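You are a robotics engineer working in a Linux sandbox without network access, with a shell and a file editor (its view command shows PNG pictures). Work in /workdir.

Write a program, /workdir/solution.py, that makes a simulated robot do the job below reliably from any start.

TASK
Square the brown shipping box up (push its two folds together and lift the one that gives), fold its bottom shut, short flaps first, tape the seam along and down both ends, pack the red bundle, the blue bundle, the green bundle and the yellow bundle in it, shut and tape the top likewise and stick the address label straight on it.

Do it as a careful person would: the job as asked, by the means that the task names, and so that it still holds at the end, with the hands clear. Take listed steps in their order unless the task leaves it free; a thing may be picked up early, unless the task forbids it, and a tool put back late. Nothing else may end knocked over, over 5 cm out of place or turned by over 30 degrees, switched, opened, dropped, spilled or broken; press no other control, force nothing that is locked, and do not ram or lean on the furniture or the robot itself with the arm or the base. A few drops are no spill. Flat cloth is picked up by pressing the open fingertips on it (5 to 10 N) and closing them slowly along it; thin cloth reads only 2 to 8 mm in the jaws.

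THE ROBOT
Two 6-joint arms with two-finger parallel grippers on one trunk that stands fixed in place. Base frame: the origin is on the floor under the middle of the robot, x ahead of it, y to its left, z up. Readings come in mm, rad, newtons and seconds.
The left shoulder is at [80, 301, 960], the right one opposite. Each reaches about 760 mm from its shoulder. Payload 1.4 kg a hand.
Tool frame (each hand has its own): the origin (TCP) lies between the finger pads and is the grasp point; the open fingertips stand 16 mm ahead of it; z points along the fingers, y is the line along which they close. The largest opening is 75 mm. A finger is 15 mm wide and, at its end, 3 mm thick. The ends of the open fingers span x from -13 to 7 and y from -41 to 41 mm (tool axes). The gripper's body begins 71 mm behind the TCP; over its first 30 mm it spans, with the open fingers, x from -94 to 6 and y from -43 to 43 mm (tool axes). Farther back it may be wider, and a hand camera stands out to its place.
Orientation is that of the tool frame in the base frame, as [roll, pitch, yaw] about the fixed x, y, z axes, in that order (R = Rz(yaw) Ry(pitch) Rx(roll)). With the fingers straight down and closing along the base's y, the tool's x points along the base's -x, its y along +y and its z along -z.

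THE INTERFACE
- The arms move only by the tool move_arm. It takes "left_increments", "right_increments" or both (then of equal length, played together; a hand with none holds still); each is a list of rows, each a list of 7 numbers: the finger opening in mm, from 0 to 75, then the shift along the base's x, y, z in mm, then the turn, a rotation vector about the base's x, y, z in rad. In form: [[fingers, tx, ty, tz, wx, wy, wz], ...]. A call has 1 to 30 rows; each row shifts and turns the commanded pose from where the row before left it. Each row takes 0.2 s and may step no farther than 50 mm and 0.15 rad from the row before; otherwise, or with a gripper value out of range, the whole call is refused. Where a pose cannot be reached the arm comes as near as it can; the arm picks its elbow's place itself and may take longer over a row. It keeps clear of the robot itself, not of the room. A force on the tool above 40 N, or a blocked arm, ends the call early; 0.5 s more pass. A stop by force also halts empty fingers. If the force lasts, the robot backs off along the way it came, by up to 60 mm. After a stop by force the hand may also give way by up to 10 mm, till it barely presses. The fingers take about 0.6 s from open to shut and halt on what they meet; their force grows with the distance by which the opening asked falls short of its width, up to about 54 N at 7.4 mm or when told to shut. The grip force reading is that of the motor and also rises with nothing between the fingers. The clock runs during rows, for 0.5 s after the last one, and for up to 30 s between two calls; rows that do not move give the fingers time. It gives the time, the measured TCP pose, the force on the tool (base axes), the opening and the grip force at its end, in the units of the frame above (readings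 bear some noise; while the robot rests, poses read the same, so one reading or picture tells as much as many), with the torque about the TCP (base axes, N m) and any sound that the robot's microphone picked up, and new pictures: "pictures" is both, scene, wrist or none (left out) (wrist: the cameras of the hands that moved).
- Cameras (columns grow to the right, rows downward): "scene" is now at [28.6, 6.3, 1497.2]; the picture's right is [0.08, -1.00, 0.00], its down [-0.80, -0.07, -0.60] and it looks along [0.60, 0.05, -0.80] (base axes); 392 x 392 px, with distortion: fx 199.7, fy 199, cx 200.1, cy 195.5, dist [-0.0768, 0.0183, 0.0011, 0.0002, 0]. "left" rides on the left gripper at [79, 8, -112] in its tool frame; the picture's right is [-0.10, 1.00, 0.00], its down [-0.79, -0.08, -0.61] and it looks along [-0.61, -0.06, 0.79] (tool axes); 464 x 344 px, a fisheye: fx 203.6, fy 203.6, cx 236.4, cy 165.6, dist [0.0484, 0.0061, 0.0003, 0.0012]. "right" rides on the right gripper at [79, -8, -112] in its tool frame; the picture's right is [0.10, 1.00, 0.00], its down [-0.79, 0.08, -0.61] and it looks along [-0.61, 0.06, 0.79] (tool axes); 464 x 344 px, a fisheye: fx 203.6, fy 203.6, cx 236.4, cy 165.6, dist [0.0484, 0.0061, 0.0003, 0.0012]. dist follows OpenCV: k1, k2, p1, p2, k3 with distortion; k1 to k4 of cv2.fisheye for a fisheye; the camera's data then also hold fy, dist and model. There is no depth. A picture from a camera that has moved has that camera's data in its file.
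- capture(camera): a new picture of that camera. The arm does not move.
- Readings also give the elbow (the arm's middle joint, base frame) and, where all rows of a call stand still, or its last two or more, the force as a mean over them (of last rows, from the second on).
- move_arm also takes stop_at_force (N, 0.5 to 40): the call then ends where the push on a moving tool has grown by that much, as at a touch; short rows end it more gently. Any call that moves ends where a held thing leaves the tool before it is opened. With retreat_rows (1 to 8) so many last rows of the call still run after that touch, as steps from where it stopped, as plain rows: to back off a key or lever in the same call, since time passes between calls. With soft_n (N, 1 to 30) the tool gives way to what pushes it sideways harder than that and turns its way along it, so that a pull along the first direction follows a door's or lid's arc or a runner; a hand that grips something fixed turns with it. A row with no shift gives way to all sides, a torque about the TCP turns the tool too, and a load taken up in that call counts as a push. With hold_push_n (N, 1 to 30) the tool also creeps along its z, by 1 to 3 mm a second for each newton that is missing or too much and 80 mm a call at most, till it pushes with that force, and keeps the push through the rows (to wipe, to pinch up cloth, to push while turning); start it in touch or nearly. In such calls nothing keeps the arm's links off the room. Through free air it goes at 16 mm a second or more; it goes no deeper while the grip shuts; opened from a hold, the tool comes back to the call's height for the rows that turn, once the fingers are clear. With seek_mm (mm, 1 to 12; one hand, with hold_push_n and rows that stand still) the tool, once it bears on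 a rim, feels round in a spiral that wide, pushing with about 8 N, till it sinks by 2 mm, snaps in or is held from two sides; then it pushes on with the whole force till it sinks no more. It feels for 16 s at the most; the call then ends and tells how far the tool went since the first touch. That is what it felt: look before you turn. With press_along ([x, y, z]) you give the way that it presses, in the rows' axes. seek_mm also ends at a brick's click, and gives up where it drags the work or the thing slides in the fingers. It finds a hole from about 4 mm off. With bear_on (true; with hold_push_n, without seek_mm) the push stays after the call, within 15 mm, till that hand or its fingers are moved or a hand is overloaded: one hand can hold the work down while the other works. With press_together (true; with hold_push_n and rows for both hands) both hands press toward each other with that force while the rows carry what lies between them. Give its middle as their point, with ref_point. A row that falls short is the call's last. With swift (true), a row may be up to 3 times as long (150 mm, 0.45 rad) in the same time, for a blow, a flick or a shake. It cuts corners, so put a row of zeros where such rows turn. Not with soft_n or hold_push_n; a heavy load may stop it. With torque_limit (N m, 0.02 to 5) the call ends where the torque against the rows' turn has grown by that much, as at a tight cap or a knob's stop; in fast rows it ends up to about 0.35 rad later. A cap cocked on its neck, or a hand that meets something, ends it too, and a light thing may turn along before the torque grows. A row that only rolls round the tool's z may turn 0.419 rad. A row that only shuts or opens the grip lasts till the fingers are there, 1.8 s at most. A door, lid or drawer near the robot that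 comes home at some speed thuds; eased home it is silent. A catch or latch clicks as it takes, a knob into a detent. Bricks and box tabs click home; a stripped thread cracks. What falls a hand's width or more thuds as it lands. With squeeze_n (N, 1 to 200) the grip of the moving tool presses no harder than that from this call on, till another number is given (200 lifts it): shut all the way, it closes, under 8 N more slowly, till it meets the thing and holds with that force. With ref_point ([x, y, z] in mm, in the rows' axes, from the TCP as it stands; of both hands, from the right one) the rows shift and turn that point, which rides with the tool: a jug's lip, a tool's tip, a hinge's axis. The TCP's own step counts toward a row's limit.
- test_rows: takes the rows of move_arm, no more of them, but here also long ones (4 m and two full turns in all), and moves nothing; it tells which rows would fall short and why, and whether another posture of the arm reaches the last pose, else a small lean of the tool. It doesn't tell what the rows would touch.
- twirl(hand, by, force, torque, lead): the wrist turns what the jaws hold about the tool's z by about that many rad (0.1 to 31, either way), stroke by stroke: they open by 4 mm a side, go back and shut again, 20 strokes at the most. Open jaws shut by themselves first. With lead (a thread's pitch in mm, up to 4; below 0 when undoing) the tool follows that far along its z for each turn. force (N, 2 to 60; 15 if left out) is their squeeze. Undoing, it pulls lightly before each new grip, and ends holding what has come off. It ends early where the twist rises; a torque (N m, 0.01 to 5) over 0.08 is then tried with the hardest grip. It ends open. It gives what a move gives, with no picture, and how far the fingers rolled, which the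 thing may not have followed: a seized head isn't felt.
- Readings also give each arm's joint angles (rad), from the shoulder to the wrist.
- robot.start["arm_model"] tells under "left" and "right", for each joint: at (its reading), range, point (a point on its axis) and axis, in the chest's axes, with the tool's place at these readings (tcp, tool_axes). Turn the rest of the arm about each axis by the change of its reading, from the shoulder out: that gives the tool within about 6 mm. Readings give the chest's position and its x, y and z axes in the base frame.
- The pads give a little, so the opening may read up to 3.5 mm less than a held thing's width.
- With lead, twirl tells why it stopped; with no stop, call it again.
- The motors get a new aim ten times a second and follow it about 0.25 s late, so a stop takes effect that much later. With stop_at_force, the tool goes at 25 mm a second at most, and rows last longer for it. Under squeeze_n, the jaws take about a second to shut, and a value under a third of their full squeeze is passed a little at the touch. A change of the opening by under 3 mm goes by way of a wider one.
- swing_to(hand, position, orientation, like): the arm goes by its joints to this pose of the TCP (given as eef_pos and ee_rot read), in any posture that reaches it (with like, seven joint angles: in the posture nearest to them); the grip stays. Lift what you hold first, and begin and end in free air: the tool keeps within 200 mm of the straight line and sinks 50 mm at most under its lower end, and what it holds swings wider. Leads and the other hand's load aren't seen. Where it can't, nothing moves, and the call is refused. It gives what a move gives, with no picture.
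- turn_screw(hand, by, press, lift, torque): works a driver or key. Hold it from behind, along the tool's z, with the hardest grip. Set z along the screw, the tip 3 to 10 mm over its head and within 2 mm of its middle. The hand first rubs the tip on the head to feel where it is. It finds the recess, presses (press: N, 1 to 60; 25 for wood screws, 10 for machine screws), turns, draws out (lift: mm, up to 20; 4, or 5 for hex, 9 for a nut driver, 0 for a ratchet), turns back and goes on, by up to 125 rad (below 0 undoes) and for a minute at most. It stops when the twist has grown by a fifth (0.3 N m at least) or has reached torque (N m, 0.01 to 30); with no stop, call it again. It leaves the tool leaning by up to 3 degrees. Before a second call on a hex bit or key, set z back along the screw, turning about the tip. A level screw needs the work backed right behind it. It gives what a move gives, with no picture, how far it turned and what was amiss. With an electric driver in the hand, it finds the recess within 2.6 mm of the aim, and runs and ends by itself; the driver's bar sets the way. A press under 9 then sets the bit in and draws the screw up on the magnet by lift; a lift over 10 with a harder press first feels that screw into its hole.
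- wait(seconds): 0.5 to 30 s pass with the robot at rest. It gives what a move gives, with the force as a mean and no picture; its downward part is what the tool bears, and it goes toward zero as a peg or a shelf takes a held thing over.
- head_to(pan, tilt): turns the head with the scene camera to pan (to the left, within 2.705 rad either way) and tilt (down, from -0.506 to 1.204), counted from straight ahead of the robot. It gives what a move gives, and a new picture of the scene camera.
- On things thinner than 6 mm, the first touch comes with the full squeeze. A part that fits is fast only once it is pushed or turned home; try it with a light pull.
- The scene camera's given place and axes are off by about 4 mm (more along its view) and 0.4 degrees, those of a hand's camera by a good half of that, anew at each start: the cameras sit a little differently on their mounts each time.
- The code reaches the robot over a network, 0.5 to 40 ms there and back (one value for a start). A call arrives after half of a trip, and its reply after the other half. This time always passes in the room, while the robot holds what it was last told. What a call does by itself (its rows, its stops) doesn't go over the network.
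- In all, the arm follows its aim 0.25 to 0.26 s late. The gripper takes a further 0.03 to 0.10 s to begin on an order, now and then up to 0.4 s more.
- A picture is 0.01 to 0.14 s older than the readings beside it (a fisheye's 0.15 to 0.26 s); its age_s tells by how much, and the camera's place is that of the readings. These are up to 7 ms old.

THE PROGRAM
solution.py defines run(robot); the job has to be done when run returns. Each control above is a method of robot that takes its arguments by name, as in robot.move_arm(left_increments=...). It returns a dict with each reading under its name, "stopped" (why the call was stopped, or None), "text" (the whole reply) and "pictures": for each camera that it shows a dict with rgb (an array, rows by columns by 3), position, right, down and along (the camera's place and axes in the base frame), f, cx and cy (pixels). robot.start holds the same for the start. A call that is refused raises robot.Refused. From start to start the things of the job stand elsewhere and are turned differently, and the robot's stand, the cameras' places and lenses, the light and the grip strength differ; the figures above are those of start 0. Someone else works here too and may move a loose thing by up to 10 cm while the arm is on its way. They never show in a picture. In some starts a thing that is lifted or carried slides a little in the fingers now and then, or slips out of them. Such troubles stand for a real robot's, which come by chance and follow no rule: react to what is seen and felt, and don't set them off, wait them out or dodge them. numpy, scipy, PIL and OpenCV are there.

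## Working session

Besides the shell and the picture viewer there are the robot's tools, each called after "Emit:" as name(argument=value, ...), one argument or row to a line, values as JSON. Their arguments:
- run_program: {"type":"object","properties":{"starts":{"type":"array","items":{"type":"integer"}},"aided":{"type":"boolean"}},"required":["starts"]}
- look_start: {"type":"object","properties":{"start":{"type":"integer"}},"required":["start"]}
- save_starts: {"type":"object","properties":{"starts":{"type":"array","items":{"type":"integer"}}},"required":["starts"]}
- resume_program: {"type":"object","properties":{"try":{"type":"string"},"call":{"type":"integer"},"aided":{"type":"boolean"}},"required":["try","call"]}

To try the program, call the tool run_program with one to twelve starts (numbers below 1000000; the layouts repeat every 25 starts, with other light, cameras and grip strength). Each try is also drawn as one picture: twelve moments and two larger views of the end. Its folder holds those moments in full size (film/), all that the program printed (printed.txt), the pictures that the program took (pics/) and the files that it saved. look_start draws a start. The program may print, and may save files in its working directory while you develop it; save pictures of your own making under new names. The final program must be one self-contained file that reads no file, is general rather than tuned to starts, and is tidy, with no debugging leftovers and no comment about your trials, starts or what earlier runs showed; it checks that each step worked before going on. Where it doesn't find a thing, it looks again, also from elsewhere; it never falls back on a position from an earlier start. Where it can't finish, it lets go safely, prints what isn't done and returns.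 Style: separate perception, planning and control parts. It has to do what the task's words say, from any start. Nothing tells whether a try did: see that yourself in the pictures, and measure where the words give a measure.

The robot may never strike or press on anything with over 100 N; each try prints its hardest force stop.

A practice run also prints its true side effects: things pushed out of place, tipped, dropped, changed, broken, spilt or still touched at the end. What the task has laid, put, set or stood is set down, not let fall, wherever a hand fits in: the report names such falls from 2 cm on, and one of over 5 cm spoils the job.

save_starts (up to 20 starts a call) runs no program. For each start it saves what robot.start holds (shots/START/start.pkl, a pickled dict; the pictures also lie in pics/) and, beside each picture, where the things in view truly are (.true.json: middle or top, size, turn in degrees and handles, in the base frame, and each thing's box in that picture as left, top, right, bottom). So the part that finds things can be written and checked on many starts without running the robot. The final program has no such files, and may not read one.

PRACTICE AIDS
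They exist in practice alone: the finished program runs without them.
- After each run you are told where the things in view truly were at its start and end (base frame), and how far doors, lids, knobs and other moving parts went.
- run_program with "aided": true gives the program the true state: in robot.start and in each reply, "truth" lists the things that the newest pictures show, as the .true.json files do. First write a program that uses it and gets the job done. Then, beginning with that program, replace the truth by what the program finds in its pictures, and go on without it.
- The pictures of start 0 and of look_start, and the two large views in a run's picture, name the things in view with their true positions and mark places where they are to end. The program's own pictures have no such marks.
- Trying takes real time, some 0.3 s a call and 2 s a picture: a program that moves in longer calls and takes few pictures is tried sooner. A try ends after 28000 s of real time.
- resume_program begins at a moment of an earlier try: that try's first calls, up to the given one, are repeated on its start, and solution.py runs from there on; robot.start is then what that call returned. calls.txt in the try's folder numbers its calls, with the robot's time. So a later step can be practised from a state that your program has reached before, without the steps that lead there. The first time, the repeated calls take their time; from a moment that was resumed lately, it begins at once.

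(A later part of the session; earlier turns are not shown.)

```bash
cd /workdir && cat src/b_things.py src/e2_top.py
```

```text
# ============================================================================
# Shapes of the things (mm)
# ============================================================================
TABLE = 740.0
BUNDLES = ("red", "blue", "green", "yellow")
NAMES = {"box": "box", "gun": "tape gun", "feeder": "label feeder", **{c: c + " bundle" for c in BUNDLES}}
HANDS = ("left", "right")
OPEN, SHUT = 75.0, 0.0              # of the jaws
EASE = np.zeros(3)                  # no push
DOWN = aim(-EZ, -EX)                # tool axes with the fingers straight down
TIP = vec(0, 0, 16)                 # between the fingertips, in the tool frame
NAIL = vec(6, 0, 16)                # the fingertips' edge on the camera side
KNUCKLE = vec(-13, 0, 16)           # and on the other side
ROLLER = vec(235, -30, 0)           # in the tape gun's frame: origin in the handle, x toward the head


class Block:
    """A cuboid part of a thing."""
    UNIT = lattice((-1, 1), (-1, 1), (-1, 1))

    def __init__(self, place, size, colour=None):
        self.place = pose(place) if len(place) == 3 else place
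        self.half, self.colour = np.asarray(size, float) / 2, colour

    def at(self, frame):
        return type(self)(frame @ self.place, 2 * self.half, self.colour)

    def corners(self):
        return apply(self.place, self.UNIT * self.half)

    def filling(self, spacing=18):
        points = apply(self.place, lattice(*(np.linspace(-h, h, 2 + int(2 * h / spacing)) for h in self.half)))
        return np.vstack([self.corners(), points[self.distance(points) < 0.1]])

    def excess(self, local):
        return np.abs(local) - self.half

    def distance(self, points):
        d = self.excess(apply(inv(self.place), points))
        return np.sqrt((np.maximum(d, 0) ** 2).sum(-1)) + np.minimum(d.max(-1), 0)


class Drum(Block):
    """A round part, with its axis along z."""
    UNIT = np.array([(math.cos(a), math.sin(a), z) for a in np.arange(20) * np.pi / 10 for z in (-1, 1)])

    def excess(self, local):
        return np.stack([np.hypot(local[..., 0], local[..., 1]), np.abs(local[..., 2])], -1) - self.half[1:]


def bundle_parts(colour):
    return [Block((0, 0, 0), (135, 45, 34)),
            Block((-9, 0, 17), (117, 43, 0), "white"), Drum((45, 0, 17), (44, 44, 0), "white"),
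            Block((0, 0, 0), (38, 45, 34), colour), Block((-57, 0, 17), (7, 40, 0), colour)]


LABEL = Block((0, 0, 0), (114, 76, 0), "white")
LEAFLET = Block(pose(R=ry(29)) @ pose((0, 0, 151.5)), (0, 422, 303))
PARTS = {
    "table": [Block((360, 0, -25), (720, 1300, 50))],
    "leaflet": [LEAFLET],
    "feeder": [Block((27, 0, -38), (118, 120, 74), "dark"), LABEL],
    "gun": [Block((135, -20, -27), (230, 25, 4)), Block((225, -15, 0), (25, 40, 54)), Drum(ROLLER, (24, 24, 54)),
            Drum((129, 27, 0), (110, 110, 48), "orange"), Drum((129, 27, 25), (76, 76, 2), "blue"),
            Block((0, 0, 0), (122, 22, 32), "blue")],
    **{colour: bundle_parts(colour) for colour in BUNDLES},
}
BODY = [Block((40, 0, 760), (250, 870, 200)), Drum((-45, 0, 1200), (70, 70, 700))]


class Carton:
    """The box, in the frame of its foot on the table. Its middle has x along the seam, z toward the upper flaps."""
    LENGTH, WIDTH, HEIGHT, FLAP, CARD = 248.0, 178.0, 102.0, 86.0, 4.0
    OPEN, AJAR, SHUT = (0, 0, 0, 0), (88, 88, 53, 53), (90, 90, 90, 90)   # flaps at +x, -x, +y, -y
    HINGES = [pose(R=rz(turn)) @ pose((out, 0, up))
              for turn, out, up in ((0, 122, 47), (180, 122, 47), (90, 87, 51), (-90, 87, 51))]
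    LYING = ry(-90) @ rz(-90)       # on a long wall, with the z end toward the robot
    FLAT = 2.0                      # the angle between the walls at a fold, before squaring

    def __init__(self, foot, stance=np.eye(3), shear=90.0, upper=OPEN, lower=OPEN):
        self.foot, self.stance, self.shear, self.upper, self.lower = foot, stance, shear, upper, lower
        panels = [p.at(pose(R=stance)) for p in self.panels()]
        height = -min(p.corners()[:, 2].min() for p in panels)
        self.parts = [p.at(pose(EZ * height)) for p in panels]
        self.middle = pose(EZ * height, stance)
        self.lid = self.middle @ pose(EZ * (self.HEIGHT + self.CARD) / 2)      # the middle of the shut upper face
        self.yaw = bearing(foot[:3, 0])

    def changed(self, **changes):
        fields = {k: getattr(self, k) for k in ("foot", "stance", "shear", "upper", "lower")}
        return Carton(**{**fields, **changes})

    def panels(self):
        lean = rz(self.shear - 90)
        for k, hinge in enumerate(self.HINGES):
            out = hinge[:3, 0]
            inside = pose(120 * out, lean @ hinge[:3, :3]) if k < 2 else pose(lean @ out * 85, hinge[:3, :3])
            wall, span = inside @ pose(EX * self.CARD / 2), (174 if k < 2 else 244)
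            yield Block(wall, (self.CARD, span, 2 * hinge[2, 3]), "brown")
            for end, angle in ((np.eye(3), self.upper[k]), (rx(180), self.lower[k])):
                flap = wall @ pose(R=end) @ pose(EZ * hinge[2, 3], ry(-angle)) @ pose(EZ * self.FLAP / 2)
                yield Block(flap, (self.CARD, span - 8, self.FLAP), "brown")

    def raised(self, shear):
        """The lying box at another shear, with the wall that it lies on where it is."""
        slide = 85 * (math.cos(rad(self.shear)) - math.cos(rad(shear)))
        return self.changed(foot=self.foot @ pose(EY * slide), shear=shear)

    def settled(self):
        """The same box; if it stands on an end, described from the end that is up."""
        if abs(self.stance[2, 2]) < 0.9:
            return self
        foot = self.foot @ pose(R=rz(wrap(bearing(self.stance[:, 0]) + 45, 180) - 45))
        ends = (self.shear, self.upper, self.lower) if self.stance[2, 2] > 0 else (180 - self.shear, self.lower, self.upper)
        return Carton(foot, np.eye(3), *ends)

    def flap(self, k, angle):
        """The frame of upper flap k when folded in by angle: z from its hinge to its rim, x outward."""
        return self.middle @ self.HINGES[k] @ pose(R=ry(-angle))


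FLAT_BOX = Carton(pose(), Carton.LYING, Carton.FLAT)


class Scene:
    """Where the things were last seen or put."""

    def __init__(self):
        self.places = {"table": pose((200, 0, TABLE + 85))}     # till it is seen: the table with all that is on it
        self.box, self.packed = None, {}                        # packed things lie in the frame of the box's foot

    def knows(self, name):
        return self.box is not None if name == "box" else name in self.places or name in self.packed

    def frame(self, name):
        if name in self.packed:
            return self.box.foot @ self.packed[name]
        return self.box.foot if name == "box" else self.places[name]

    def parts(self, name):
        return (self.box or FLAT_BOX).parts if name == "box" else PARTS[name]

    def put(self, name, place):
        if name == "box":
            self.box = (self.box or FLAT_BOX).changed(foot=place)
        else:
            self.places[name] = place

    def only(self, *names):
        return [p.at(self.frame(name)) for name in names if self.knows(name) for p in self.parts(name)]

    def blocks(self, *without):
        return self.only(*(name for name in (*self.places, "box") if name not in without))


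@lru_cache(64)
def hand_outline(width):
    """Points on the fingers, the gripper's body and the camera, in the tool frame."""
    parts = []
    for s in np.linspace(0, 1, 8):
        across = vec(width / 2, width / 2 + 3 + 27 * s)
        parts.append(lattice(np.linspace(-13 - 77 * s, 6, 2 + int(6 * s)), np.r_[across, -across], [16 - 71 * s]))
    parts.append(lattice(np.linspace(-94, 6, 7), np.linspace(-45, 45, 6), [-71, -101]))
    turn = np.linspace(0, 2 * np.pi, 10, endpoint=False)
    parts += [np.c_[34 * np.cos(turn) - 44, 34 * np.sin(turn), np.full(10, z)] for z in (-118, -135)]
    parts.append(lattice([73, 97], [-14, 0, 14], [-103, -127]))
    parts.append(lattice(np.arange(10, 70, 12), [-5, 5], [-118]))
    return np.vstack(parts)


LIMB_RADII = np.r_[np.full(6, 45.0), np.full(6, 38.0), 42, 42, 36]


def limb_outline(points, axes, sense):
    """Middles of balls that fill the upper arm (the first six), the forearm and the wrist."""
    s = np.linspace(0, 1, 6, endpoint=False)[:, None]
    shoulder, elbow, knuckle, wrist = (points[..., k:k + 1, :] for k in (1, 2, 3, 4))
    motor = wrist - 45 * sense * axes[..., 4:5, :]
    return np.concatenate([shoulder + s * (elbow - shoulder), elbow + s * (knuckle - elbow), knuckle, wrist, motor], -2)


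# ============================================================================
# Planning: flaps, tape, packing and the label
# ============================================================================
def folding(box, k, angle, turn=0.0, aside=0.0):
    """Shut fingers on the outside of flap k, in the frame of the box's foot."""
    pitch = np.interp(angle, (0, 90, 135, 150), (60, 42, 25, 19)) if k < 2 else np.interp(angle, (0, 90), (60, 50))
    axes = box.HINGES[k][:3, :3] @ rz(180 + turn) @ ry(-pitch) @ DOWN
    return placed(apply(box.flap(k, angle), (2, aside, 66)), axes, (np.interp(angle, (30, 50), (-13, 6)), 0, 16))


def pinching(box, angle, pitch):
    """The left hand's jaws on the near end of the left long flap."""
    return box.flap(2, angle) @ pose(R=rz(-90)) @ pose((-103, 0, 60), ry(-pitch) @ DOWN)


def rolling(box, along_seam, height, tilt):
    """The tape gun, with its roller that far toward the robot from the lid's middle, and that high over it."""
    return placed(apply(box.lid, (-along_seam, 0, height)), ry(tilt) @ rx(90), ROLLER)


def label_grasp(turn, pitch=0.0):
    """The right hand's jaws over and under the label's near end, in the label's frame."""
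    return placed((-36, -10 - 0.3 * turn, 0), ry(pitch) @ rz(turn) @ aim(EX, EY), KNUCKLE)


def laying(box, side, slope, height):
    """The label's frame, when its near end is that high over the lid and its far end dips to its place."""
    ahead = 102 - math.sqrt(102 ** 2 - min(height, 55) ** 2)
    return box.foot @ placed(apply(box.lid, (ahead - 45, side, height)), ry(slope), -45 * EX)


class Planner(BoxPlanner):
    SLOTS = ((42, 12, 0), (-30, -5, 0), (42, 12, 1), (-30, -5, 1))      # a bundle's y in the box, its tilt, its layer

    def flaps(self, pair, starts, ends):
        """Each hand folds one flap of a pair in, from a start angle to an end angle."""
        box = self.scene.box

        def options(arm, k, start, end):
            for turn in (0, 15, 28, 38):
                manner = (turn * arm.side, -32 if k == 0 else 0)
                touch = Touch(arm, folding(box, k, start, *manner), SHUT, box.flap(k, start)[:3, 0] * 25)
                poses = [box.foot @ folding(box, k, a, *manner) for a in np.linspace(start, end, 6)]
                yield (touch, manner), 0.2 * abs(turn - 15 * (k > 1)), self.sweeps(
                    arm, [touch.at(box.foot, 1), *poses], SHUT, "box")

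        chosen = [choose(options(*each), "fold the flaps") for each in zip((self.left, self.right), pair, starts, ends)]
        return Plan([touch for touch, _ in chosen], result=[manner for _, manner in chosen])

    def pinch(self, foot, tuck):
        """The left hand pinches its long flap, folds it in by the angle tuck, and swings the box to a foot by it."""
        box, options = self.scene.box, []
        start, held, rest = box.upper[2], max(tuck, box.upper[2]), max(0.6 * tuck, box.upper[2])
        stages = [(box.foot, a) for a in np.linspace(start, held, 5)] + [(f, held) for f in between(box.foot, foot, 6)]
        for pitch in (66, 56, 74):
            local = pinching(box, start, pitch)
            touch = Touch(self.left, local, 34, -50 * local[:3, 2])
            way = [frame @ pinching(box, angle, pitch) for frame, angle in stages + [(foot, rest)]]
            options.append((Plan([touch], way, box.changed(foot=foot, upper=(*box.upper[:2], rest, box.upper[3]))),
                            0.3 * abs(pitch - 66), self.sweeps(self.left, [touch.at(box.foot, 1), *way], 34, "box")))
        return choose(options, "turn the box by a flap")

    def tow(self, foot):
        """While the short flaps stand, the left hand pinches the near one from above, and swings the box by that."""
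        box, options = self.scene.box, []
        for turn, pitch in product((90, -90), (0, 15, 30)):
            touch = Touch(self.left, box.flap(1, 0) @ pose(EZ * 64, rz(turn) @ ry(-pitch) @ DOWN), 46, (0, 0, 60))
            way = [touch.at(frame) for frame in [box.foot] * 5 + between(box.foot, foot, 6)]
            options.append((Plan([touch], way, box.changed(foot=foot)), 0.2 * pitch,
                            self.sweeps(self.left, [touch.at(box.foot, 1), *way, touch.at(foot, 1)], 46, "box")))
        return choose(options, "turn the box by a flap")

    def hold(self, beside=False):
        """The left hand holds both long flaps down at their near end, or just the box, beside the seam."""
        box, options = self.scene.box, []
        ways = product((0, -30), [68], (-70, -58, -45), (55, 62)) if beside else product([-78], [0], (-25, -15), (42, 50))
        for x, y, turn, pitch in ways:
            local = box.lid @ placed((x, y, 0), rz(turn) @ ry(-pitch) @ DOWN, NAIL)
            touch = Touch(self.left, local, *((45, (0, 0, 30)) if beside else (OPEN, (0, 0, 70))))
            options.append((Plan([touch]), 0.1 * (turn + pitch - x),
                            self.sweeps(self.left, touch.way_in(box.foot), touch.width, "box")))
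        return choose(options, "hold the box")

    def parting(self):
        """From the foot of the tape's near end, the gun draws away till the tape parts."""
        box, arm, options = self.scene.box, self.right, []
        for far, aside, tilt in product((175, 200, 225), (-135, -105), (55, 70, 85)):
            guns = [rolling(box, 160, -58, 42), shifted(rolling(box, far, -40, tilt), EY * aside)]
            way = between(*(box.foot @ gun @ arm.grasp for gun in guns), 4)
            if math.hypot(far - 124, aside) > 135:
                options.append((way, 0.05 * tilt, [Sweep(arm, way, arm.width, self.scene.blocks("table"), None, allow=8)]))
        return best_few(options, 1, -np.inf)[0][1]

    def lowering(self, grasp):
        """Options for taking the next bundle down into the box: tool poses in the frame of the box's foot.

        The bundles go to the far end, so that the near short flap can be creased down past them.
        """
        y, tilt, layer = self.SLOTS[len(self.scene.packed)]
        foot, inside = self.scene.box.foot, self.scene.only("box", *self.scene.packed)
        for pitch, lean in product((0, -8), (0, 12, 22)):
            axes = rx(tilt) @ ry(-pitch) @ rz(0 if grasp[0, 0] < 0 else 180)
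            height = 8 + 34 * layer - (PARTS["red"][0].corners() @ axes[2]).min()
            down = pose((34, y, height), axes) @ grasp
            top = pose(down[:3, 3] + (0, -0.4 * y, 200 - 34 * layer), ry(-lean) @ down[:3, :3])
            way = between(top, shifted(down, EZ * 15), 5) + [shifted(down, EX * (6 + 14 * layer))]
            poses = [foot @ T for T in way]
            yield way, 0.1 * lean - 0.4 * pitch, [
                Sweep(self.left, poses, 50, inside, allow=12),
                Sweep(self.left, poses[:-1], 45, inside, [PARTS["red"][0].at(inv(grasp))], allow=10)]

    def take_for_packing(self, name):
        return choose(((Plan([touch]), cost - merit, sweeps) for merit, touch in self.grasps(name, (18, 26))
                       for _, cost, sweeps in self.lowering(touch.local)), f"pack the {NAMES[name]}")

    def packing_place(self):
        return pose((max(425, self.scene.places["table"][0, 3] + 105), 90, TABLE), rz(-25))

    def gun_returns(self, home):
        return [(nudged(home, x, y, 0), 0.3 * math.hypot(x, y)) for x, y in product((-18, 0, 18), (-22, 0, 22))
                if self.room_at(footprint(PARTS["gun"]), [nudged(home, x, y, 0)], self.scene.blocks("gun", "table")) > 6]

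    def peeling(self, turn):
        feeder = self.scene.frame("feeder")
        for pitch in (15, 22, 28, 35, 42):
            local = label_grasp(turn, pitch)
            touch = Touch(self.right, local, 26, -30 * local[:3, 2])
            poses = touch.way_in(feeder)
            yield touch, 0.5 * (pitch - 15), [
                *self.sweeps(self.right, poses + [shifted(poses[-1], EZ * 80)], touch.width, "feeder"),
                Sweep(self.right, poses, touch.width, self.scene.only("feeder")[:1], allow=4, gain=5)]

    def sticking(self, box, turn):
        for side, slope in product((-44, 44), (19, 26, 33)):
            poses = [laying(box, side, slope, h) @ label_grasp(turn) for h in (90, 50, 15)]
            poses.append(shifted(poses[-1], -50 * unit(poses[-1][:3, 2] * (1, 1, 0))))
            yield (side, slope), 0.5 * (slope - 19), [
                *self.sweeps(self.right, poses, 8, "box"),
                Sweep(self.right, poses[2:], 8, [part.at(box.foot) for part in box.parts], gain=4)]

    def label_plans(self, box):
        """Ways to take the label and lay it on this box: (merit, plan). The result is the grasp, side and slope."""
        return [(min(a, b) - 0.2 * abs(turn - 35), Plan([touch], result=(label_grasp(turn), *manner)))
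                for turn in (20, 30, 38, 45, 52, 60) for b, manner in best_few(self.sticking(box, turn), 1)
                for a, touch in best_few(self.peeling(turn), 1)]

    def take_label(self):
        for _, plan in sorted(self.label_plans(self.scene.box), key=lambda p: -p[0]):
            return plan
        raise NoRoom("there is no room or reach to take the label and lay it on the box")

    def label_feet(self):
        """Where the box could stand for labelling."""
        return [(foot, cost) for foot, cost in self.feet(0, aside=70) + self.feet(-20, aside=70)
                if self.label_plans(self.scene.box.changed(foot=foot))]

    def smoothing(self, x, y):
        """The left hand's fingertips on the lid."""
        return Touch(self.left, self.scene.box.lid @ placed((x, y, 0), rz(-65) @ ry(-40) @ DOWN, NAIL), 24, (0, 0, 30))
```

```bash
cd /workdir && cat src/f_control.py src/g0_handling.py
```

```text
# ============================================================================
# Control
# ============================================================================
class Arm:
    """One arm: its calibrated kinematics, its readings and what it was last told."""
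    FLEX = np.radians([0, 0.055, 0.02, 0.45, 0, 0])      # unsensed bending, rad per N m
    PLAY = np.radians([0, 0, 0, 0, 0.3, 0.45])           # play that a load takes up
    LAG = vec(5, 7, 10, 10, 11, 10) / 1000               # how far friction lets a joint trail,
    LOAD_LAG = vec(1.5, 1.5, 1.5, 6, 6, 6) / 1000        # and by how much more for each N m
    DROOP = vec(0, 2, 5, 0, 0, 0) / 1000
    STIFFNESS = vec(80, 80, 80, 10, 10, 10)              # N m per rad

    def __init__(self, name, model, reply):
        self.name = name
        self.side = 1 if name == "left" else -1
        self.chain = Chain(model, np.array(reply["chest position"]))
        self.offsets, self.shift, self.mount = np.zeros(6), np.zeros(3), np.eye(4)
        self.carry(None)
        self.push_point = TIP
        self.trim = np.zeros(6)
        self.read(reply)
        self.grip = min(self.width, OPEN)
        self.rebase()

    def read(self, reply):
        n = self.name
        self.q = np.array(reply[n + "_joint angles"])[Chain.USED]
        self.reported = pose(reply[n + "_eef_pos"], Rotation.from_euler("xyz", reply[n + "_ee_rot"]).as_matrix())
        self.force = np.array(reply.get(n + "_mean force", reply[n + "_ft_force"]))
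        self.width = reply[n + "_grip_width"]

    def carry(self, thing, grasp=None, load=None):
        """Note what the hand holds: its name, the tool's pose in its frame, and its middle and weight."""
        self.thing, self.grasp = thing, grasp
        self.held = [part.at(inv(grasp)) for part in PARTS[thing]] if thing else []
        self.load = load and (apply(inv(grasp), load[0]), load[1])

    @property
    def idle(self):
        return not (self.thing or self.push.any())

    @property
    def burdened(self):
        return bool(self.load) and self.load[1] > 2

    def rebase(self):
        """Take the arm's aim to be where it now stands."""
        self.aimed, self.trend = self.q.copy(), np.zeros(6)
        self.push = self.pushing = EASE     # force to exert, in base axes, and how far it has been built up
        self.told = self.chain.forward(self.q)[0]

    def torques(self, q, own=True):
        T, points, axes = self.chain.forward(q)
        weights = [((T @ (*self.load[0], 1))[..., :3], self.load[1], 6)] if self.load else []
        if own:
            weights += [((T @ (-40, 0, -110, 1))[..., :3], 8.8, 6), (points[..., 4, :], 3.9, 4),
                        (points[..., 3, :], 5.9, 3), (points[..., 2, :], 12.8, 2)]
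        torque = np.zeros(np.shape(q))
        for place, newtons, joints in weights:
            lever = (place[..., None, :] - points) / 1000
            torque += newtons * (lever[..., 0] * axes[..., 1] - lever[..., 1] * axes[..., 0]) * (np.arange(6) < joints)
        return torque

    def sag(self, q):
        torque = self.torques(q)
        return self.FLEX * torque + self.PLAY * np.tanh(torque / 0.1)

    def yielding(self, q, trend):
        """How far beyond q the motors have to aim in order to rest at q."""
        T, points, axes = self.chain.forward(q)
        pushing = np.cross(axes, apply(T, self.push_point) - points) @ self.pushing / 1000
        bearing_up = pushing - self.torques(q, own=False)
        friction = (self.LAG + self.LOAD_LAG * np.abs(pushing - self.torques(q))) * trend
        return self.trim - self.DROOP + friction + bearing_up / self.STIFFNESS

    def pose_at(self, q):
        return pose(self.shift) @ self.chain.forward(q + self.offsets + self.sag(q))[0]

    @property
    def pose(self):
        return self.pose_at(self.q)

    @property
    def goal(self):
        return self.pose_at(self.aimed)

    def solve(self, T, rough=False):
        """Joint readings that put the true tool at T; out of range if there are none."""
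        q = self.chain.inverse(pose(-self.shift) @ T) - self.offsets
        return q if rough else q - self.sag(q)

    def nearest(self, T):
        return np.clip(self.solve(T), self.chain.lo + 0.03, self.chain.hi - 0.03)

    def outline(self, track, width=None, held=None):
        """Middles and radii of balls that outline the arm, the hand and what it holds, for each posture."""
        T, points, axes = self.chain.forward(track + self.offsets + self.sag(track))
        local = np.vstack([hand_outline(round(self.width if width is None else width)),
                           *(p.filling() for p in (self.held if held is None else held))])
        middles = np.concatenate([limb_outline(points, axes, self.chain.sense), apply(T, local)], -2)
        return middles + self.shift, np.r_[LIMB_RADII, np.zeros(len(local))]

    def row(self, q, push=None, arrived=False):
        """The next row of a move, so that the joints come to rest at q. Once there, they need not beat friction."""
        if push is not None:
            self.push = push
        self.trend = np.clip(self.trend + (q - self.aimed) / 0.006, -1, 1)
        self.trim = self.trim * math.exp(-np.abs(q - self.aimed).max() / 0.5)
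        self.aimed = q
        change = self.push - self.pushing
        self.pushing = self.pushing + change * min(1, 3.0 / max(np.linalg.norm(change), 0.1))
        ahead = np.clip(q + self.yielding(q, self.trend * (not arrived)), self.chain.lo, self.chain.hi)
        T, before = self.chain.forward(ahead)[0], self.told
        far, turn = gap(before, T)
        self.told = T = blend(before, T, min(1, 49 / max(far, 1), 0.147 / max(turn, 0.01)))
        return [float(v) for v in (self.grip, *(T[:3, 3] - before[:3, 3]), *rotvec(T[:3, :3] @ before[:3, :3].T))]


class Rig:
    """Both arms and the cameras, in true (calibrated) coordinates."""

    def __init__(self, robot, scene):
        self.robot, self.scene = robot, scene
        self.arms = {h: Arm(h, robot.start["arm_model"][h], robot.start) for h in HANDS}
        self.left, self.right = self.arms["left"], self.arms["right"]
        self.head_mount = np.eye(4)
        self.reply, self.heard, self.adrift = robot.start, "", set()

    def note(self, reply):
        self.heard += str(reply.get("heard") or "")
        if "left_eef_pos" in reply:
            self.reply = reply
            for arm in self.arms.values():
                arm.read(reply)
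        return reply

    def adopt(self, calibration):
        self.head_mount = calibration.error(calibration.result("scene"))
        for name, arm in self.arms.items():
            arm.offsets, arm.shift, mount = np.split(calibration.result(name), (6, 9))
            arm.mount = calibration.error(mount)

    def turn_head(self, pan):
        self.note(self.robot.head_to(pan=pan, tilt=0.99))
        self.wait(0.5)

    def view(self, camera, show_held=False):
        view = View(self.note(self.robot.capture(camera=camera))["pictures"][camera], camera)
        if camera == "scene":
            view.pose = view.nominal @ self.head_mount
        else:
            arm = self.arms[camera]
            view.q, view.nominal = arm.q + arm.sag(arm.q), inv(arm.reported) @ view.pose
            view.pose = arm.pose @ view.nominal @ arm.mount
        for arm in self.arms.values():
            view.hide(*arm.outline(arm.q, held=() if show_held else None))
        return view

    def play(self, tracks, rest=0, **options):
        """Run tracks ({arm: [(joints, push), ...]}) together."""
        count = max(len(t) for t in tracks.values()) + rest
        for first in range(0, count, 28):
            part = {a: [t[min(i, len(t) - 1)] for i in range(first, min(first + 28, count))] for a, t in tracks.items()}
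            stopped, aims = self.send(part, **options)
            if stopped and "blocked;" in stopped and any(a.burdened for a in self.arms.values()):
                stopped, _ = self.send({arm: [end] * 6 for arm, end in aims.items()})   # its sag may pass for a block
            if stopped:
                raise Trouble(f"the robot stopped a move ({stopped})")

    def send(self, tracks, **options):
        """One call. Tells why it was stopped, if it was, and where the arms were to end."""
        rows = {arm: [arm.row(*stop) for stop in track] for arm, track in tracks.items()}
        if any(arm.burdened for arm in tracks):
            for arm in tracks:
                rows[arm] += [arm.row(arm.aimed), arm.row(arm.aimed, arrived=arm.burdened)]
        aims = {arm: (arm.aimed, arm.push) for arm in self.arms.values()}
        reply = self.note(self.robot.move_arm(**{a.name + "_increments": r for a, r in rows.items()}, **options))
        stopped = reply["stopped"] or ("out of reach" if "hand out of reach" in reply["text"] else None)
        if stopped:
            self.adrift = set(self.arms.values())
            for arm in self.adrift:
                arm.rebase()
        return stopped, aims

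    def anchor(self):
        """Rows count from the robot's commanded pose, which a stop leaves uncertain: set it outright."""
        for arm in sorted(self.adrift, key=lambda a: a.side):
            with suppress(self.robot.Refused):
                turn = Rotation.from_matrix(arm.told[:3, :3]).as_euler("xyz")
                reply = self.robot.swing_to(hand=arm.name, position=arm.told[:3, 3].tolist(), orientation=turn.tolist(),
                                            like=list(self.reply[arm.name + "_joint angles"]))
                if not self.note(reply)["stopped"]:
                    self.adrift.remove(arm)

    def move(self, paths, step=30.0, **options):
        """Straight lines through {arm: stop or stops}, by step mm a row. A stop is a pose or (pose, push)."""
        stops = {a: [(a.goal, a.push)] for a in paths}
        for arm, path in paths.items():
            for stop in path if isinstance(path, list) else [path]:
                stops[arm].append(stop if isinstance(stop, tuple) else (stop, stops[arm][-1][1]))
        tracks = {a: [] for a in paths}
        for k in range(1, max(len(p) for p in stops.values())):
            legs = {a: (*p[min(k - 1, len(p) - 1)], *p[min(k, len(p) - 1)]) for a, p in stops.items()}
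            far, turn, harder = np.max([(*gap(A, B), np.linalg.norm(b - a)) for A, a, B, b in legs.values()], axis=0)
            count = max(1, math.ceil(max(far / step, turn / min(0.12, step / 200), harder / 3)))
            for arm, (A, push_a, B, push_b) in legs.items():
                for s in np.arange(1, count + 1) / count:
                    q = arm.solve(blend(A, B, s))
                    if arm.chain.slack(q) < -0.1:
                        raise Trouble(f"the {arm.name} arm can't reach {B[:3, 3].round()}")
                    tracks[arm].append((np.clip(q, arm.chain.lo, arm.chain.hi), (1 - s) * push_a + s * push_b))
        self.play(tracks, **options)

    def travel(self, goals, without=()):
        """Go to tool poses ({arm: pose}) by a way that touches nothing."""
        self.anchor()
        ends = {arm: arm.solve(T) for arm, T in goals.items() if np.greater(gap(arm.goal, T), (1, 0.01)).any()}
        for arm, q in ends.items():
            if arm.chain.slack(q) < -0.05:
                raise NoRoom(f"the {arm.name} arm can't reach {goals[arm][:3, 3].round()}")
        for stage in routes((self.left, self.right), ends, self.scene.blocks(*without)):
            self.play({arm: list(zip(track[1:])) for arm, track in stage.items()}, rest=1)

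    def jaws(self, widths, rows=3, **options):
        for arm, width in widths.items():
            arm.grip = float(width)
        self.play({a: [(a.aimed,)] * rows for a in widths}, **options)

    def press(self, pushes, rest=1):
        """Change the pushes ({arm: force}) on the spot."""
        self.move({arm: (arm.goal, push) for arm, push in pushes.items()}, rest=rest)

    def wait(self, seconds):
        self.note(self.robot.wait(seconds=seconds))

    def settle(self, *arms, within=2.0, rounds=2):
        """In free air: take out what the arms still lie off their goals."""
        for _ in range(rounds):
            off = [a for a in arms if max(np.multiply(gap(a.pose, a.goal), (1, 120))) > within]
            if not off:
                return
            for arm in off:
                arm.trim = arm.trim + 0.8 * (arm.aimed - arm.q)
            self.play({a: [(a.aimed,)] for a in off})


# ============================================================================
# Control: looking, grasping and recovering
# ============================================================================
class Handler:
    """What all steps of the job share."""
    GRIPPED = {"gun": (22, (110, 10, 0), 4.0), **{c: (44, (0, 0, 0), 0.8) for c in BUNDLES}}   # width, middle, weight

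    def __init__(self, robot):
        self.scene = Scene()
        self.rig, self.eyes = Rig(robot, self.scene), Eyes(self.scene)
        self.arms = self.left, self.right = self.rig.left, self.rig.right
        self.plan = Planner(self.left, self.right, self.scene)

    def attempt(self, step, *args, tries=4):
        """Do a step; if it goes wrong, let go and begin it anew from what is seen."""
        for remaining in reversed(range(tries)):
            try:
                return step(*args)
            except Trouble as trouble:
                if not remaining or isinstance(trouble, Spoilt):
                    raise
                print(f"Trying again: {trouble}.")
                self.let_go()

    def let_go(self):
        """Stop pushing, back off, and set down whatever is still held."""
        rig = self.rig
        for arm in self.arms:
            if arm.thing and abs(arm.width - self.GRIPPED[arm.thing][0]) > 10:
                arm.carry(None)
            arm.grip = arm.grip if arm.thing else max(arm.grip, min(arm.width + 14, OPEN))
        with suppress(Trouble):
            rig.press({arm: EASE for arm in self.arms}, rest=3)
        with suppress(Trouble):
            rig.move({arm: self.plan.way_out(arm) for arm in self.arms}, step=15)
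        for arm in self.arms:
            if arm.thing:
                with suppress(Trouble):
                    self.set_aside(arm)
        with suppress(Trouble):
            self.park(*(arm for arm in self.arms if not arm.thing))

    def park(self, *arms):
        self.rig.travel({arm: self.plan.parked(arm) for arm in arms})

    def views(self, *arms, show_held=False):
        return [self.rig.view(camera, show_held) for camera in ("scene", *(arm.name for arm in arms))]

    def locate(self, name, *arms):
        """Find a thing with the scene camera and these arms' cameras; if need be, look again from elsewhere."""
        if name == "box":       # the hands' cameras are too close to it to be of much use
            sighting = self.eyes.find(name, self.views())
            if sighting and sighting.shown > 0.4:
                return True
        if self.eyes.find(name, self.views(*arms)):
            return True
        self.park(*(arm for arm in self.arms if arm.idle))
        for pan in (0.0, 0.4, -0.4):
            self.rig.turn_head(pan)
            found = self.eyes.find(name, self.views())
            if found:
                break
        self.rig.turn_head(0.0)
        if not found:
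            raise Trouble(f"the {NAMES[name]} isn't to be seen")
        return False

    def approach(self, name, planning, *args):
        """Bring the hands close to a thing, and look again from there: it may have been moved meanwhile."""
        self.locate(name)
        for _ in range(4):
            plan, before = planning(*args), self.scene.frame(name)
            self.hover(plan, before)
            if self.locate(name, *plan.arms) and np.less(gap(before, self.scene.frame(name)), (18, 0.12)).all():
                plan = planning(*args) if name == "box" else plan
                if any(gap(t.arm.goal, t.at(self.scene.frame(name), 1))[1] > 0.3 for t in plan.touches):
                    self.hover(plan, self.scene.frame(name))
                self.reach(plan, self.scene.frame(name), 1)
                self.rig.settle(*plan.arms)
                return plan
        raise Trouble(f"the {NAMES[name]} doesn't stay where it was seen")

    def hover(self, plan, frame):
        goals = {arm: self.plan.parked(arm) for arm in self.arms if arm.idle}
        for touch in plan.touches:
            goals[touch.arm], touch.arm.grip = touch.at(frame, 1), touch.width
        self.rig.travel(goals)

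    def reach(self, plan, frame, off=0.0, step=15, **options):
        for touch in plan.touches:
            touch.arm.grip = touch.width
        self.rig.move({t.arm: t.at(frame, off) for t in plan.touches}, step, **options)

    def follow(self, plan, step=15):
        self.rig.move({t.arm: [t.at(frame) for frame in plan.way] for t in plan.touches}, step, rest=2)

    def pick(self, name, planning, *args):
        plan = self.approach(name, planning, *args)
        (touch,), (arm,), frame = plan.touches, plan.arms, self.scene.frame(name)
        self.reach(plan, frame, rest=1)
        self.rig.settle(arm, within=3)
        self.rig.jaws({arm: SHUT}, rows=5)
        width, middle, weight = self.GRIPPED[name]
        if abs(arm.width - width) > 6:
            raise Trouble(f"the jaws shut to {arm.width:.0f} mm on the {NAMES[name]}")
        del self.scene.places[name]
        arm.carry(name, touch.local, (middle, weight))
        self.rig.move({arm: [shifted(touch.at(frame), EZ * 20), touch.at(frame, 1)]}, 15)
        return plan

    def check_grasp(self, arm):
        grasp = self.eyes.grasp(arm, self.views(arm, show_held=True))
        far, turn = gap(grasp, arm.grasp)
        arm.carry(arm.thing, grasp, self.GRIPPED[arm.thing][1:])
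        if far > 30 or turn > 0.25:
            raise Trouble(f"the {NAMES[arm.thing]} has slid in the jaws")

    def put(self, arm, place):
        name = arm.thing
        touch = Touch(arm, arm.grasp, arm.width + 16)
        self.rig.travel({arm: touch.at(place, 1)})
        self.rig.settle(arm)
        self.rig.move({arm: [shifted(touch.at(place), EZ * 20), shifted(touch.at(place), -EZ)]}, 12, rest=1)
        self.release(arm, touch.width)
        self.scene.put(name, place)
        self.rig.move({arm: touch.at(place, 1)}, 20)

    def release(self, arm, width):
        arm.carry(None)
        self.rig.press({arm: EASE})
        self.rig.jaws({arm: width})

    def set_aside(self, arm):
        grasp = [(0, Touch(arm, arm.grasp, arm.width + 16))]
        places = self.plan.free_places(arm.thing, self.plan.work_zone())
        places += [(place, cost + 40) for place, cost in self.plan.free_places(arm.thing, [])]
        self.put(arm, self.plan.move(arm.thing, places, grasp).way[0])

    def shift(self, name, zone, for_use=False):
        """Take a bundle or the gun out of the zone, or at least nearer."""
        self.locate(name)
        if name == "gun" or self.plan.grasps(name):
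            plan = self.pick(name, lambda: self.plan.move(name, self.plan.free_places(name, zone, for_use)))
            self.put(plan.arms[0], plan.way[0])
        else:
            self.drag(name, self.approach(name, self.plan.rake, name, zone), 5)

    def clear(self, zone, names):
        """Make room: move these things out of the zone."""
        for _ in range(12):
            self.park(*self.arms)
            view = self.views()
            blocking = [n for n in names if self.eyes.find(n, view) and self.plan.in_the_way(n, zone)]
            if not blocking:
                return
            for name in blocking:
                with suppress(NoRoom):
                    self.shift(name, zone)
                    break
            else:
                return

    def drag(self, name, plan, newtons):
        """Press on a thing and slide it over the table."""
        frame = self.scene.frame(name)
        self.reach(plan, frame, step=12)
        for arm in plan.arms:
            arm.push_point = NAIL
        self.rig.press({arm: -EZ * newtons for arm in plan.arms}, rest=2)
        ahead = {t.arm: (t.at(plan.way[-1]) - t.at(frame))[:3, 3] for t in plan.touches}
        self.rig.press({arm: newtons * (0.3 * way / max(np.linalg.norm(way), 20) - EZ) for arm, way in ahead.items()}, rest=0)
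        self.follow(plan, 12)
        self.rig.press({arm: -EZ * newtons for arm in plan.arms})
        self.rig.press({arm: EASE for arm in plan.arms})
        self.scene.put(name, plan.way[-1])
        self.rig.move({t.arm: [shifted(t.arm.goal, EZ * 15), t.at(plan.way[-1], 1)] for t in plan.touches}, 15)
```

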